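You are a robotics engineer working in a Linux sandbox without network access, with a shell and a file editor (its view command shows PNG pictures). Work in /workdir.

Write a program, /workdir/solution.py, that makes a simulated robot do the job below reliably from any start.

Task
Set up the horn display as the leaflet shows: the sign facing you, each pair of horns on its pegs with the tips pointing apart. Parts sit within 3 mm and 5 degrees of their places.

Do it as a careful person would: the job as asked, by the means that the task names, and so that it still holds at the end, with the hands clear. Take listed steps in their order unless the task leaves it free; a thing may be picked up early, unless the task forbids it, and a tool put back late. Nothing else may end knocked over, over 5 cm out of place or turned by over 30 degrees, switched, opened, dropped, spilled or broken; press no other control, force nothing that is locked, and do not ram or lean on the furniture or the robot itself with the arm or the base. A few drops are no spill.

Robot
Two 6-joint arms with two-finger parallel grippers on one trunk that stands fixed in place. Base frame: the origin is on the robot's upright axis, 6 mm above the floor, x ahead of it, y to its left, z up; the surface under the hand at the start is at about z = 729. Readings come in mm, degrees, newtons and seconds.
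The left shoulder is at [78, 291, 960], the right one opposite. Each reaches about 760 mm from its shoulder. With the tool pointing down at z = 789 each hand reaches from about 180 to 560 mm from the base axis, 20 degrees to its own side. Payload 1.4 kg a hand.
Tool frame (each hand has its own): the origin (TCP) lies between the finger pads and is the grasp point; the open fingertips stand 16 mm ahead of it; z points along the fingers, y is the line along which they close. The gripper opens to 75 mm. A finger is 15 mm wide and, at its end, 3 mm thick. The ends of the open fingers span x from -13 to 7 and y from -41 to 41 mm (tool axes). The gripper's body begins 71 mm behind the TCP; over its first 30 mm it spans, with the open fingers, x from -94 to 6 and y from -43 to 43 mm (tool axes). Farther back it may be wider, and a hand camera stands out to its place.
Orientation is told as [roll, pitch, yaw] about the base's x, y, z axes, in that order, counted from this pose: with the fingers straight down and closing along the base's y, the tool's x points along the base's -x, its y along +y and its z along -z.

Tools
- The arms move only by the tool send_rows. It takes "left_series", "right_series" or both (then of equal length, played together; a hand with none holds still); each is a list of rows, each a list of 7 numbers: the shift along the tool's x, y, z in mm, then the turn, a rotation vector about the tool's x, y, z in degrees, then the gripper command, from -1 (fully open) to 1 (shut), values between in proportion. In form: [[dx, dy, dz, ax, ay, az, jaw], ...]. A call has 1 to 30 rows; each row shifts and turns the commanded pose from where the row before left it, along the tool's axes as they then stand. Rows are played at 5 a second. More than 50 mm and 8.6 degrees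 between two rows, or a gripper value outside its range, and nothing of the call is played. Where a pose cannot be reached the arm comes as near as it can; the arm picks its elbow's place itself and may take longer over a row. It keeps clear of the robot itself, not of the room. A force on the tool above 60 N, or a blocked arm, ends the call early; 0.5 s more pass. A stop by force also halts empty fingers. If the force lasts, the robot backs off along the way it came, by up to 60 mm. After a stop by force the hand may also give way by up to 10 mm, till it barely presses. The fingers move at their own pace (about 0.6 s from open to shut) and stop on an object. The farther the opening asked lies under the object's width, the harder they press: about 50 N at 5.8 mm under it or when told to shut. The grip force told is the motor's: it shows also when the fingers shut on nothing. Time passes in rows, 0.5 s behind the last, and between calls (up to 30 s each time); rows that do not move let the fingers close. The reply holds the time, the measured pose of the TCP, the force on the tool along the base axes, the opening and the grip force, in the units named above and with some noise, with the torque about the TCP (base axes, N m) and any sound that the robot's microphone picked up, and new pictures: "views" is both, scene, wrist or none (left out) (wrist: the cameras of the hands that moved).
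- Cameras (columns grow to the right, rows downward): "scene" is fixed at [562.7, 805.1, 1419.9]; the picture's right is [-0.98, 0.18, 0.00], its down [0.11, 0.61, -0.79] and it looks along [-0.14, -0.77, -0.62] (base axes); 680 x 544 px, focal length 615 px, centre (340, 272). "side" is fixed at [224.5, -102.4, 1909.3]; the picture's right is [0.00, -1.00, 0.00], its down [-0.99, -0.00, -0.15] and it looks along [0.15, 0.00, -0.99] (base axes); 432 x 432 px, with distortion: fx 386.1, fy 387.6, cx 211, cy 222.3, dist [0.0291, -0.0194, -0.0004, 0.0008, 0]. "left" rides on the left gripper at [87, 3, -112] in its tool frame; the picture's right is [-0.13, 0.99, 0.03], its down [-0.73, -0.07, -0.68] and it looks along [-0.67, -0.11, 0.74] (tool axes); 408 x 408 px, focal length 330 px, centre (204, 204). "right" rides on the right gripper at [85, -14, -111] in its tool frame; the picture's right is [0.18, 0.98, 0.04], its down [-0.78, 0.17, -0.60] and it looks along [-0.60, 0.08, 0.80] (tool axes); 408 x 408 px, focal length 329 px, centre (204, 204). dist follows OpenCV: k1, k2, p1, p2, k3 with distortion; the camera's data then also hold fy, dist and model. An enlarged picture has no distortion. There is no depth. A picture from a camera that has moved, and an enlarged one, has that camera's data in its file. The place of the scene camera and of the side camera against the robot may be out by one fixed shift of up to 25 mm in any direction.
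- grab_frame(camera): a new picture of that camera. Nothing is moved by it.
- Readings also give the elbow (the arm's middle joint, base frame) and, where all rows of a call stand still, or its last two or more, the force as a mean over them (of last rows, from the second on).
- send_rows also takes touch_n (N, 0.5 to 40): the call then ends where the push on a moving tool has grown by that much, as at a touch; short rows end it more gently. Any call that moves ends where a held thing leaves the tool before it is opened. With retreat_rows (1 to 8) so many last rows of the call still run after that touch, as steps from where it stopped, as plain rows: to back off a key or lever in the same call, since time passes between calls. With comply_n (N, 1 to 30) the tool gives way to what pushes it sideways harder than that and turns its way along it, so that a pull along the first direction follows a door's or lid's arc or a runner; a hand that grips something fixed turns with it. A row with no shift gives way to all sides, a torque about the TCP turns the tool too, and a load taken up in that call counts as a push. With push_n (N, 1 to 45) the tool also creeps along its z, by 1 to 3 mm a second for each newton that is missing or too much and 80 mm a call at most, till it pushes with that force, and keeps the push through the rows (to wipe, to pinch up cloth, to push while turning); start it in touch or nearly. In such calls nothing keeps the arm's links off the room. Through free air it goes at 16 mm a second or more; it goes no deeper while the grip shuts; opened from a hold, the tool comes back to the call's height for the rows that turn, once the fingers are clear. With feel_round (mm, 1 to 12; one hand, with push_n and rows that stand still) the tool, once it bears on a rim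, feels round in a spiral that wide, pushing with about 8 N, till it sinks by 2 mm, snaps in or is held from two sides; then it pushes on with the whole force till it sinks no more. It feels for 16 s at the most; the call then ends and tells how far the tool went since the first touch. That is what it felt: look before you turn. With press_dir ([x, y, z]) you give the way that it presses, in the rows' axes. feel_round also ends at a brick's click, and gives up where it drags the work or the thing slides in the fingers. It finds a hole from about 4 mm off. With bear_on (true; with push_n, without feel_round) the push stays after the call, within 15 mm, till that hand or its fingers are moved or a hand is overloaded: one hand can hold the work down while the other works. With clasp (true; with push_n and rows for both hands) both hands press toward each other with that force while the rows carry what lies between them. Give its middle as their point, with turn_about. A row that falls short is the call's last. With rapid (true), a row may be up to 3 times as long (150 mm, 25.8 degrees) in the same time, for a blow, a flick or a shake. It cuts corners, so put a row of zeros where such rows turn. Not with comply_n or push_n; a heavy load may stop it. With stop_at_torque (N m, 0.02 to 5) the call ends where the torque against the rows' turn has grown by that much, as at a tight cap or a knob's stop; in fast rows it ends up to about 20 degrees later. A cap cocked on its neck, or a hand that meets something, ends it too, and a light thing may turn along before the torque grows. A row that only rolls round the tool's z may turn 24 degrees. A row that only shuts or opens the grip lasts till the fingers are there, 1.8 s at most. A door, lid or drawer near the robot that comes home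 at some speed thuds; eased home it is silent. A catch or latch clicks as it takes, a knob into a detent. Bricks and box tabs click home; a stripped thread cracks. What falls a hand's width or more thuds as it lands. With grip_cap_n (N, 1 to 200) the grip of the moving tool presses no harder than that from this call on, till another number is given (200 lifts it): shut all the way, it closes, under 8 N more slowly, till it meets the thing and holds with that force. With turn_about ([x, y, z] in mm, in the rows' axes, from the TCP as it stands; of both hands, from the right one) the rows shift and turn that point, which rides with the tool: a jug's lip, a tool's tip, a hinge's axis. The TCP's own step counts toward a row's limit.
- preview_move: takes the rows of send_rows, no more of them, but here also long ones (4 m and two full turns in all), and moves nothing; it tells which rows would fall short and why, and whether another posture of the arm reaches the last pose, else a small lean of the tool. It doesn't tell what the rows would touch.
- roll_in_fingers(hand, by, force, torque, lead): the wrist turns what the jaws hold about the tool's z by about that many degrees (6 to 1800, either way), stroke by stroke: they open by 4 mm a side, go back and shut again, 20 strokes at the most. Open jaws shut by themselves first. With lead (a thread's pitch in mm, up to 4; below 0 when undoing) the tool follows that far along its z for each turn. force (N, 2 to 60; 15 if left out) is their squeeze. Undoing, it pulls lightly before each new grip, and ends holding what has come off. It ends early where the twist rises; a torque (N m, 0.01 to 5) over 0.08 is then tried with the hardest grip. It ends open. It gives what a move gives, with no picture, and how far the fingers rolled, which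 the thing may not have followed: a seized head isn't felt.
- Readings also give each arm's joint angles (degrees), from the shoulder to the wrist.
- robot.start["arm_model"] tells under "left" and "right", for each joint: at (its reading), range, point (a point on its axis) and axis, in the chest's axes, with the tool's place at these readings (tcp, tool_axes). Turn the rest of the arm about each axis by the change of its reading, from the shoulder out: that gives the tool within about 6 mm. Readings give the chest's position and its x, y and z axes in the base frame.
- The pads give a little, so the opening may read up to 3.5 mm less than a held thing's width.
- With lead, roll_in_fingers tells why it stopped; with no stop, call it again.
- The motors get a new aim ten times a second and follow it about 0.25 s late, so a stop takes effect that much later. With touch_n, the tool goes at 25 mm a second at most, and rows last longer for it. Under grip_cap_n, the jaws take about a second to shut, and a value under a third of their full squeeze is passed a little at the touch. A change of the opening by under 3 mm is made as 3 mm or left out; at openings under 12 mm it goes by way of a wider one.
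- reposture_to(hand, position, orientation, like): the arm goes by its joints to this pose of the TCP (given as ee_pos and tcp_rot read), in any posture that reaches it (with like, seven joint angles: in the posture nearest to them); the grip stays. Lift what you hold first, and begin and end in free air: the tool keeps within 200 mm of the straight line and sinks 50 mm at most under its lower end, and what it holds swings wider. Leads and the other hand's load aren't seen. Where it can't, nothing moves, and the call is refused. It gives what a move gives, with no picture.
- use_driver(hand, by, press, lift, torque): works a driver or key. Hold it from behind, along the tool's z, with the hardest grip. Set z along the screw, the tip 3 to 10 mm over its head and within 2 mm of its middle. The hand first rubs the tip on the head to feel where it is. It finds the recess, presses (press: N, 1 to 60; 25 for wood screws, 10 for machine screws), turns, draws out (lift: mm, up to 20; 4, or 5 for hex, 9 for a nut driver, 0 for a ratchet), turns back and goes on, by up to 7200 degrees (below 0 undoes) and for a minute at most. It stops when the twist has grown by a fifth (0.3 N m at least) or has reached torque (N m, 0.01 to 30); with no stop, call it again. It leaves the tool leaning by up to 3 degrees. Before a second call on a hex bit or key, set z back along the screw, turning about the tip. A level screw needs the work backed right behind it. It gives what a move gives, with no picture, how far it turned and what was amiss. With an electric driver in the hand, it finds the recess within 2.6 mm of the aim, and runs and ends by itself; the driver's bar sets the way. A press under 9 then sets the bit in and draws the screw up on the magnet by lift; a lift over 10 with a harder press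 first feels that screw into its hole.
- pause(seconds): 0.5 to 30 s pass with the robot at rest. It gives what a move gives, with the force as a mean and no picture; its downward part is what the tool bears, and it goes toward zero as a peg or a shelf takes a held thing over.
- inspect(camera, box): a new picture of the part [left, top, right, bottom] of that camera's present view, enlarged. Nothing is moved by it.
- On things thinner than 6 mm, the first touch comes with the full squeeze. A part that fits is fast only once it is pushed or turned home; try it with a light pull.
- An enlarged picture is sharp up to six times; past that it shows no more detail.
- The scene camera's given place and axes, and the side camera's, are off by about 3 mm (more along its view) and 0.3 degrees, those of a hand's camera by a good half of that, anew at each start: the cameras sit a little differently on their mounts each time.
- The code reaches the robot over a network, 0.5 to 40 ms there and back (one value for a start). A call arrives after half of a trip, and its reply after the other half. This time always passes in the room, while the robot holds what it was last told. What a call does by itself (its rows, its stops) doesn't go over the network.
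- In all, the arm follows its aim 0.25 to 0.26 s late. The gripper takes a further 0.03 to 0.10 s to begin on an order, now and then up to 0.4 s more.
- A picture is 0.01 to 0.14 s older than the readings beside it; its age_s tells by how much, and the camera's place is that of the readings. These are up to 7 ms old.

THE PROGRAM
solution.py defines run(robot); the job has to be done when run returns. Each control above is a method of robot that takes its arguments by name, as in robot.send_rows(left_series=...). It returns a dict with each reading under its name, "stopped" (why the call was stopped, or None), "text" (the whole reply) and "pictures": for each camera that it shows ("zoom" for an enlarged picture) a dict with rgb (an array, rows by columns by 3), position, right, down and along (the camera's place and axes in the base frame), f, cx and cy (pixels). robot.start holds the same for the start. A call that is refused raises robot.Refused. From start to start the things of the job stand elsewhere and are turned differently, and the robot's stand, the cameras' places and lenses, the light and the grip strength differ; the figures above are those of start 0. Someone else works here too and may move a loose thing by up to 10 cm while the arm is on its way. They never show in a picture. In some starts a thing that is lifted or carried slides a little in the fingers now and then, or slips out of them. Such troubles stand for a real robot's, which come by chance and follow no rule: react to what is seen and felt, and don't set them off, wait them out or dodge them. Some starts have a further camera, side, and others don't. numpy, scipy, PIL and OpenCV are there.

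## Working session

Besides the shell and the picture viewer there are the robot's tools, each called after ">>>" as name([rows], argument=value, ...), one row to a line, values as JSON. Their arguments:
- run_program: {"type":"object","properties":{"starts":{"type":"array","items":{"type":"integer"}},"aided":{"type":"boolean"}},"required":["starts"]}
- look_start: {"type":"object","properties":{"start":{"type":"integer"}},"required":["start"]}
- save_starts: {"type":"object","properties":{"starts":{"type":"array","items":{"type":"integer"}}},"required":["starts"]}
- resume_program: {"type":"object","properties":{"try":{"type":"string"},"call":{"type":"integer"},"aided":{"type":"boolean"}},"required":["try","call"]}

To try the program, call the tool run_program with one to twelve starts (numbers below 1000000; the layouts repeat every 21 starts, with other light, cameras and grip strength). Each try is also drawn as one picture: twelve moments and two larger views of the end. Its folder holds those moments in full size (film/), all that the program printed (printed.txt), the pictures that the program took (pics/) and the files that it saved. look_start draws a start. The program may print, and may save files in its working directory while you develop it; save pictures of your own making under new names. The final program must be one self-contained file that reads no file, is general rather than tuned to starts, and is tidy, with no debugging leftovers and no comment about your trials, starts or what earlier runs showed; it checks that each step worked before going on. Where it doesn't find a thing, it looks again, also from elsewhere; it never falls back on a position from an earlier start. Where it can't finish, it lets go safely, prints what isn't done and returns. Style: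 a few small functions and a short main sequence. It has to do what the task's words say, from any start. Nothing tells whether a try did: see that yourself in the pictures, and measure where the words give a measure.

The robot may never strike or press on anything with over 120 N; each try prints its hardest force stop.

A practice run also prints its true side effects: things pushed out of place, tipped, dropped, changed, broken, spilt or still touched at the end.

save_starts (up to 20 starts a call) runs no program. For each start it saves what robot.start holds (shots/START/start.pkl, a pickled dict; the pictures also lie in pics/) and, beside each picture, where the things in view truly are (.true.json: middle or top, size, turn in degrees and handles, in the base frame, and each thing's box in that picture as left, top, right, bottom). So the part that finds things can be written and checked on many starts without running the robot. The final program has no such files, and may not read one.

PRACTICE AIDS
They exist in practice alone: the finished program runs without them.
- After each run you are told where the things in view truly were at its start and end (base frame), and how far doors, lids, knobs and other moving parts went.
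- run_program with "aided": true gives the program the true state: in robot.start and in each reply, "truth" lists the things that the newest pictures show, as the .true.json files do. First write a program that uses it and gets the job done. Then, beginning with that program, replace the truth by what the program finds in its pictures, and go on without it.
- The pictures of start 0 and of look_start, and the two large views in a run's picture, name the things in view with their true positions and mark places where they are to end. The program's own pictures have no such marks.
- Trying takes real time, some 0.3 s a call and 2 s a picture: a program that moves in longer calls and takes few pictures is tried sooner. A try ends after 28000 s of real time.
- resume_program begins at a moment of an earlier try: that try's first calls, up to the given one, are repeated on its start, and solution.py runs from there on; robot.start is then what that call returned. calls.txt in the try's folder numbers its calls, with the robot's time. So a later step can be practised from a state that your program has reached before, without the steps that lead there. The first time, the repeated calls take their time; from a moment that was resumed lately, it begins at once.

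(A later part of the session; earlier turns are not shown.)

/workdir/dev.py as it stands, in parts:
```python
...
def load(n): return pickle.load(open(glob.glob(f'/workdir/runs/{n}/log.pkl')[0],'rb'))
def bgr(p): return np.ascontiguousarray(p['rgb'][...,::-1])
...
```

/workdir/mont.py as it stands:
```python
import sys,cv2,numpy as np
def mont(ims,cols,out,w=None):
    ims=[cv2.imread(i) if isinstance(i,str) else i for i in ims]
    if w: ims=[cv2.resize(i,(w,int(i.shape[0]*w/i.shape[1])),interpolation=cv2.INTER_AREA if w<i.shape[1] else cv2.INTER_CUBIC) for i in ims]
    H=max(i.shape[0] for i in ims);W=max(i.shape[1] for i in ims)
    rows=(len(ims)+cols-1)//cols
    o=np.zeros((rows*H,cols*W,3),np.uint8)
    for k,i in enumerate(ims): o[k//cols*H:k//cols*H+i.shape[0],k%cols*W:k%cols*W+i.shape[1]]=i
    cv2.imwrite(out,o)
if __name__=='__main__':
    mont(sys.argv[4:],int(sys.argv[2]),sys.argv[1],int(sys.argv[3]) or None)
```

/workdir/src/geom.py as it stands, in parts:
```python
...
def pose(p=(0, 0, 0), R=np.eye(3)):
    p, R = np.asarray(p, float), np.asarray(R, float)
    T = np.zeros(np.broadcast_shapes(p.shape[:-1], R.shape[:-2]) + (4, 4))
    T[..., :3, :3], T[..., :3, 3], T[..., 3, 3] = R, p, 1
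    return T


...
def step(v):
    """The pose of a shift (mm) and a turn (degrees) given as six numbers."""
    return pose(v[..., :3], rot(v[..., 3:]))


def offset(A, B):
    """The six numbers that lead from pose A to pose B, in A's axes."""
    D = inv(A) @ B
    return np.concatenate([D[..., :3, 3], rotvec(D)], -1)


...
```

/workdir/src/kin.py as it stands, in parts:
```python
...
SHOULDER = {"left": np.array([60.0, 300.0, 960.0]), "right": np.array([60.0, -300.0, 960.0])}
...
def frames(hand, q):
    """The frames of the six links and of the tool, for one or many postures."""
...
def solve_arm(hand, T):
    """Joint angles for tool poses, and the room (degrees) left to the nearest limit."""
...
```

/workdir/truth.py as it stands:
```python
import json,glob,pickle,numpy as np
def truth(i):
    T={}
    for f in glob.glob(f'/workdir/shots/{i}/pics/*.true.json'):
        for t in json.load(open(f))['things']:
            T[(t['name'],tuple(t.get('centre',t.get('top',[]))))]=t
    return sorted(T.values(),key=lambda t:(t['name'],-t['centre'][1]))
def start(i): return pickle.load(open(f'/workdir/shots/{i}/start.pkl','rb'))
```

View /workdir/tmp/a.png

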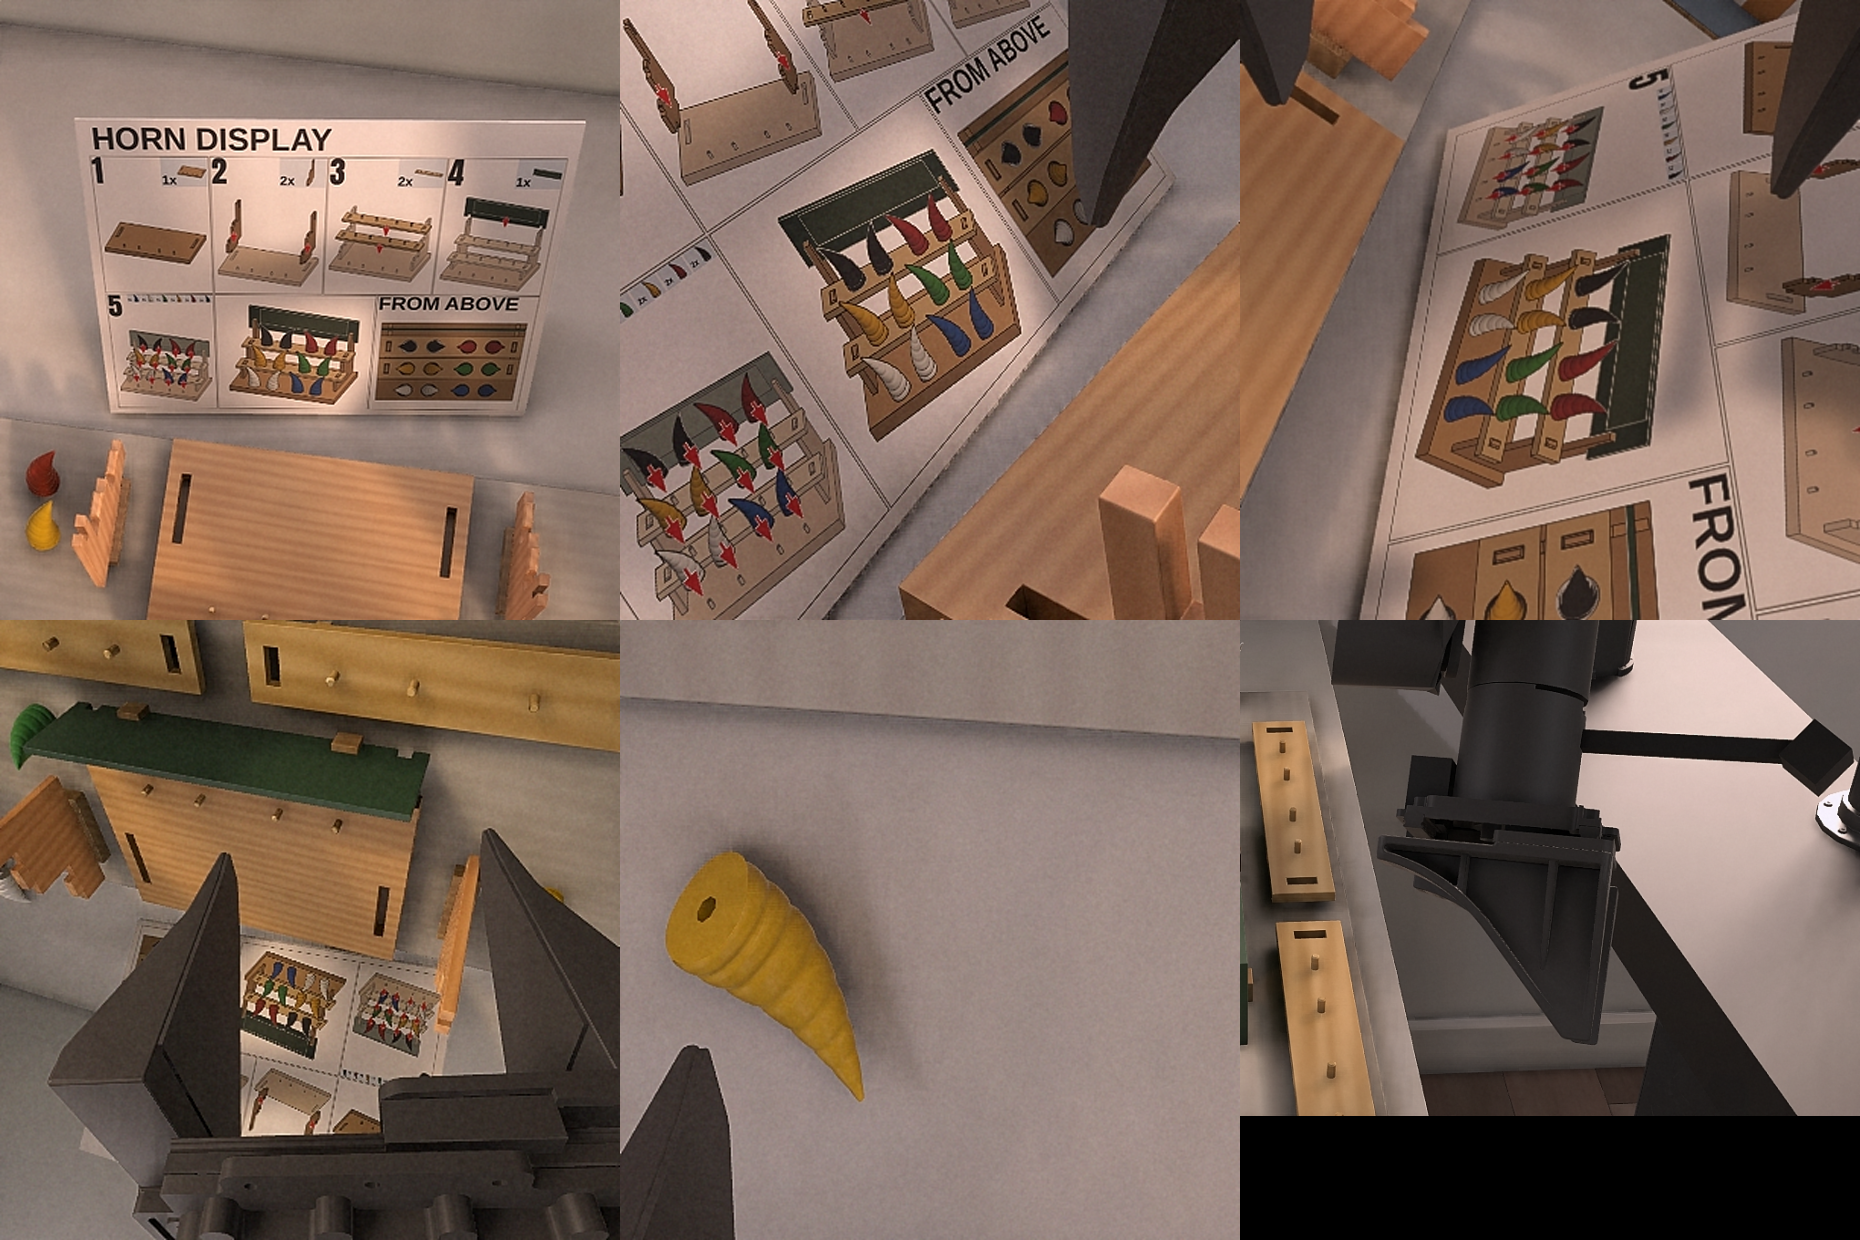

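```bash
cd /workdir && df -h . | tail -1; ls runs/007_start0 runs/007_start0/pics | head -20; ls tmp; cat > t2.py <<'E'
from dev import *
np.set_printoptions(precision=2,suppress=True,linewidth=220)
def load_(q):
    a=np.radians(q);pitch=a[...,1:4].sum(-1)
    wrist=np.sin(pitch)*(1+0.7*np.cos(a[...,4]))*-1;elbow=wrist+5.5*np.cos(a[...,1]+a[...,2]-.25)
    return np.stack([0*pitch,elbow+9*np.sin(a[...,1]),elbow,wrist,-.75*np.sin(a[...,4])*np.cos(pitch),0*pitch],-1)
for f in glob.glob('tmp/00*.pkl'):
  out=pickle.load(open(f,'rb'))
  for h in SHOULDER:
    o=[x for x in out if x[0]==h and x[4]>.42];T0=np.array([x[2] for x in o]);q=solve_arm(h,T0)[0];T=np.array([x[3] for x in o]);g=load_(q)
    for name,n,fn in (('off+tool+g',16,lambda x:frames(h,q+x[:6]+g*np.r_[0,x[12:16],0])[-1]@step(x[6:12])),
        ('+base',22,lambda x:pose(SHOULDER[h])@step(x[16:22])@pose(-SHOULDER[h])@frames(h,q+x[:6]+g*np.r_[0,x[12:16],0])[-1]@step(x[6:12]))):
        r=optimize.least_squares(lambda x:np.r_[(offset(fn(x),T)*[1,1,1,4,4,4]).ravel(),x*.2],np.zeros(n),loss='soft_l1')
        print(f[8:],h,len(o),name,np.sqrt((offset(fn(r.x),T)**2).mean(0)),r.x if n==22 else '')
print({(c,p['rgb'].shape,'dist' in p) for i in range(24) for c,p in start(i)['pictures'].items()})
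D=load('007_start0');fs=sorted(glob.glob('runs/007_start0/pics/*.png'));print(len(fs),[ (f,np.array_equal(cv2.imread(f),bgr(D['log'][-1]['pic']))) for f in fs[-2:]])
print({k:(v.tolist() if hasattr(v,'tolist') else v) for k,v in D['log'][-1]['pic'].items() if k!='rgb'},D['log'][-1]['zoom'],D['log'][-1]['r']['right_tcp_rot'].tolist(),D['log'][3]['pic']['rgb'].shape)
E
python t2.py
```

```text
/dev/vda        252G  1.9G   80G   3% /
runs/007_start0:
calls.txt
film
film.png
log.pkl
pics
printed.txt
solution.py

runs/007_start0/pics:
000_left.json
000_left.png
000_right.json
000_right.png
000_scene.json
000_scene.png
000_side.json
000_side.png
001_scene.json
001_scene.png
006_start10.pkl
006_start10_th.pkl
006_start3.pkl
006_start3_th.pkl
006_start4.pkl
006_start4_th.pkl
a.png
m.jpg
m2.jpg
rec.pkl
sc0.jpg
sc12.jpg
sc18.jpg
sc6.jpg
w0.pkl
start3.pkl left 20 off+tool+g [1.26 1.16 1.11 0.12 0.16 0.17] 
start3.pkl left 20 +base [0.54 0.77 1.14 0.09 0.06 0.11] [-0.15  0.84 -1.82  2.1   1.38 -2.34  0.25  1.38 -1.85 -0.16 -0.05  1.13  0.04  0.31  0.    0.9   8.1  -3.61  0.91  0.1  -0.87 -0.15]
start3.pkl right 20 off+tool+g [0.84 0.93 0.52 0.15 0.09 0.13] 
start3.pkl right 20 +base [0.5  0.4  0.39 0.11 0.05 0.11] [-0.15  0.18  0.04  0.89  0.38 -1.62 -2.57  0.88  1.61  0.17  0.09  0.89  0.04  0.01  0.33  0.25  4.43 -1.87 -0.25 -0.14 -0.37 -0.15]
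start4.pkl left 19 off+tool+g [1.14 0.76 0.83 0.16 0.17 0.14] 
start4.pkl left 19 +base [0.37 0.57 0.4  0.07 0.07 0.12] [ 0.04  0.65  0.05  2.47 -0.48 -0.88 -2.52 -0.59  3.35 -0.08 -0.21  1.37  0.03  0.01  0.39  0.93  9.2   0.31 -0.63 -0.03 -1.2   0.04]
start4.pkl right 20 off+tool+g [1.06 0.85 0.92 0.2  0.21 0.13] 
start4.pkl right 20 +base [0.48 0.55 0.44 0.1  0.12 0.1 ] [ 0.27 -0.23 -0.88 -1.54 -1.72 -1.61 -4.41 -0.01  4.86 -0.22 -0.13  1.61  0.04  0.15 -0.03  0.49 -6.37 -0.65 -1.18  0.06 -0.43  0.26]
start10.pkl left 20 off+tool+g [0.94 1.82 0.88 0.24 0.13 0.09] 
start10.pkl left 20 +base [0.54 0.76 0.6  0.11 0.11 0.09] [-0.4  -0.21 -0.55  2.11  2.4  -0.14 -1.07 -0.71 -2.47 -0.01 -0.25  0.69  0.04  0.04  0.22  0.75  7.88 -2.66 -0.73 -0.01 -0.07 -0.4 ]
start10.pkl right 16 off+tool+g [1.51 1.02 1.09 0.16 0.1  0.2 ] 
start10.pkl right 16 +base [0.63 0.56 0.39 0.1  0.08 0.11] [-0.47  1.16  1.04  2.41  1.93 -0.04 -2.49 -0.05  1.13 -0.13 -0.05  0.08  0.01 -0.17  0.47  0.85  9.23 -0.86  0.07 -0.07 -0.9  -0.47]Traceback (most recent call last):
  File "/workdir/t2.py", line 10, in <module>
    o=[x for x in out if x[0]==h and x[4]>.42];T0=np.array([x[2] for x in o]);q=solve_arm(h,T0)[0];T=np.array([x[3] for x in o]);g=load_(q)
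                         ^^^^^^^
ValueError: The truth value of an array with more than one element is ambiguous. Use a.any() or a.all()
```

```bash
cd /workdir && python - <<'E'
from dev import *
print({(c,p['rgb'].shape,'dist' in p) for i in range(24) for c,p in start(i)['pictures'].items()})
D=load('007_start0');fs=sorted(glob.glob('runs/007_start0/pics/*.png'));print(len(fs),[ (f,np.array_equal(cv2.imread(f),bgr(D['log'][-1]['pic']))) for f in fs[-2:]])
print({k:(v.tolist() if hasattr(v,'tolist') else v) for k,v in D['log'][-1]['pic'].items() if k!='rgb'},D['log'][-1]['zoom'],D['log'][-1]['r']['right_tcp_rot'].tolist(),D['log'][3]['pic']['rgb'].shape,D['log'][-1]['r']['right_joint angles'].tolist())
print(np.array([np.r_[start(i)['left_ee_pos'],start(i)['right_ee_pos'],start(i)['pictures']['scene']['position']] for i in range(0,24,2)]))
mont([bgr(start(i)['pictures']['scene']) for i in range(1,21)],5,'tmp/a.png',400)
E
```

```text
{('scene', (544, 680, 3), False), ('right', (408, 408, 3), False), ('side', (432, 432, 3), True), ('left', (408, 408, 3), False)}
104 [('runs/007_start0/pics/191_right.png', False), ('runs/007_start0/pics/192_zoom.png', True)]Traceback (most recent call last):
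  File "<stdin>", line 4, in <module>
AttributeError: 'list' object has no attribute 'tolist'
```

View /workdir/tmp/a.png

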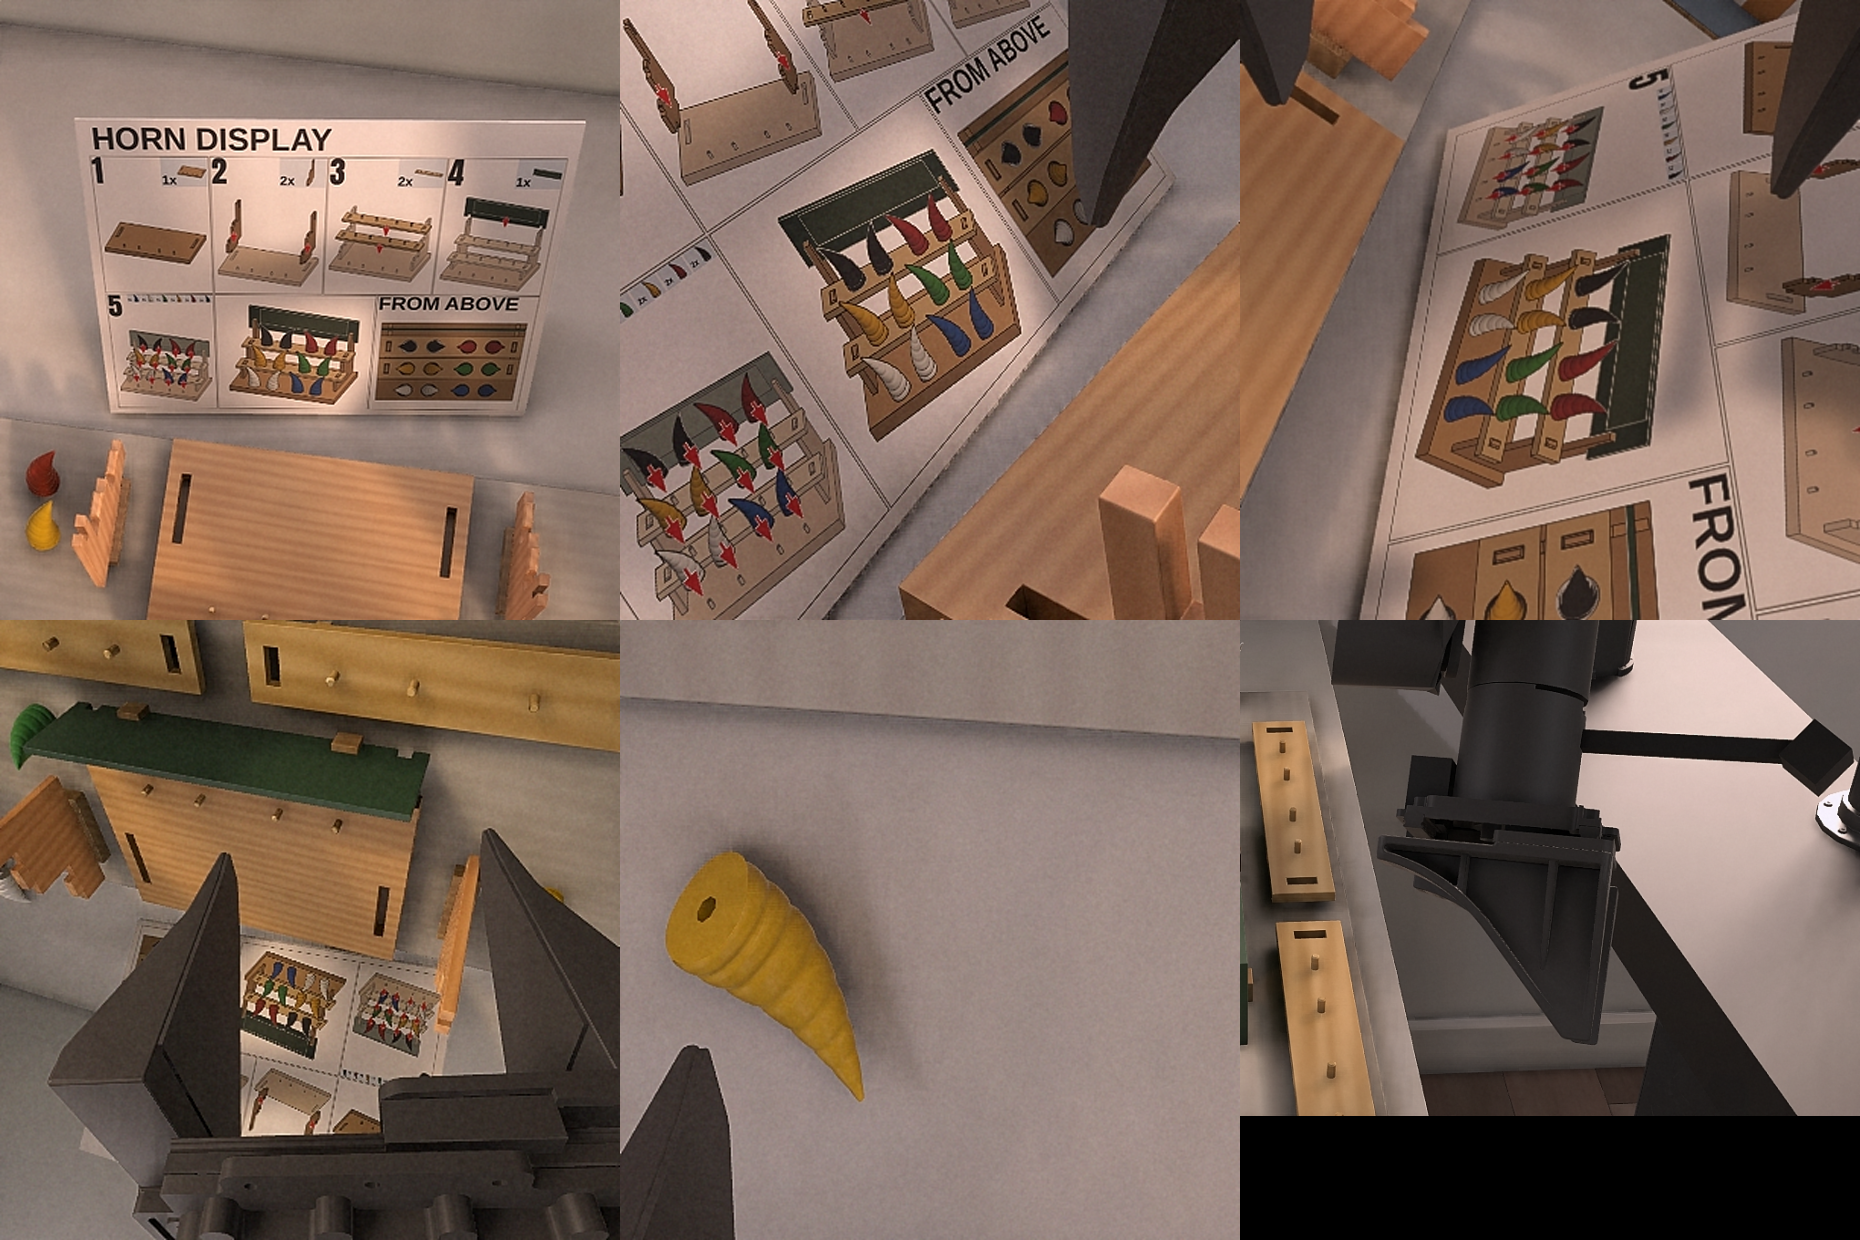

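```bash
cd /workdir && python - <<'E'
from dev import *
D=load('007_start0')
print({k:(v.tolist() if hasattr(v,'tolist') else v) for k,v in D['log'][-1]['pic'].items() if k!='rgb'},D['log'][-1]['zoom'],D['log'][-1]['r']['right_tcp_rot'],D['log'][3]['pic']['rgb'].shape,D['log'][-1]['r']['right_joint angles'])
print(np.array([np.r_[start(i)['left_ee_pos'],start(i)['right_ee_pos'],start(i)['pictures']['scene']['position']] for i in range(0,24,3)]))
mont([bgr(start(i)['pictures']['scene']) for i in range(1,21)],5,'tmp/b.jpg',380)
E
```

```text
{'position': [520.4, -324.4, 993.2], 'right': [0.8915, 0.4515, 0.0391], 'down': [0.1768, -0.4257, 0.8874], 'along': [0.4174, -0.7841, -0.4593], 'f': 895.5, 'cx': 201.3, 'cy': 418.9, 'age_s': 0.023} [130, 50, 280, 200] [9.8, -24.1, -75.7] (544, 680, 3) [-13.4, 52.0, 0.0, 41.8, 65.7, 106.1, 57.4]
[[ 295.   155.8  997.2  263.9 -459.4  961.9  562.7  805.1 1419.9]
 [ 310.9  360.6  966.   241.4 -311.9  970.7  738.4 -579.5 1641.5]
 [ 263.   454.4 1006.1  258.  -470.9  974.2  462.4  598.4 1629.1]
 [ 328.5  218.   966.1  293.2 -411.7  963.6   67.3  783.  1450.9]
 [ 307.   380.2  964.7  305.5 -331.1  965.5  670.2  438.8 1648.7]
 [ 186.3  526.6  998.5  306.7 -375.7  972.3  495.4  644.8 1642.4]
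 [ 240.   483.9  968.7  277.3 -436.3  967.6  655.9 1030.3 1633.5]
 [ 310.2  125.7  962.2  263.3 -458.8  961.8  172.1  488.5 1753.8]]
```

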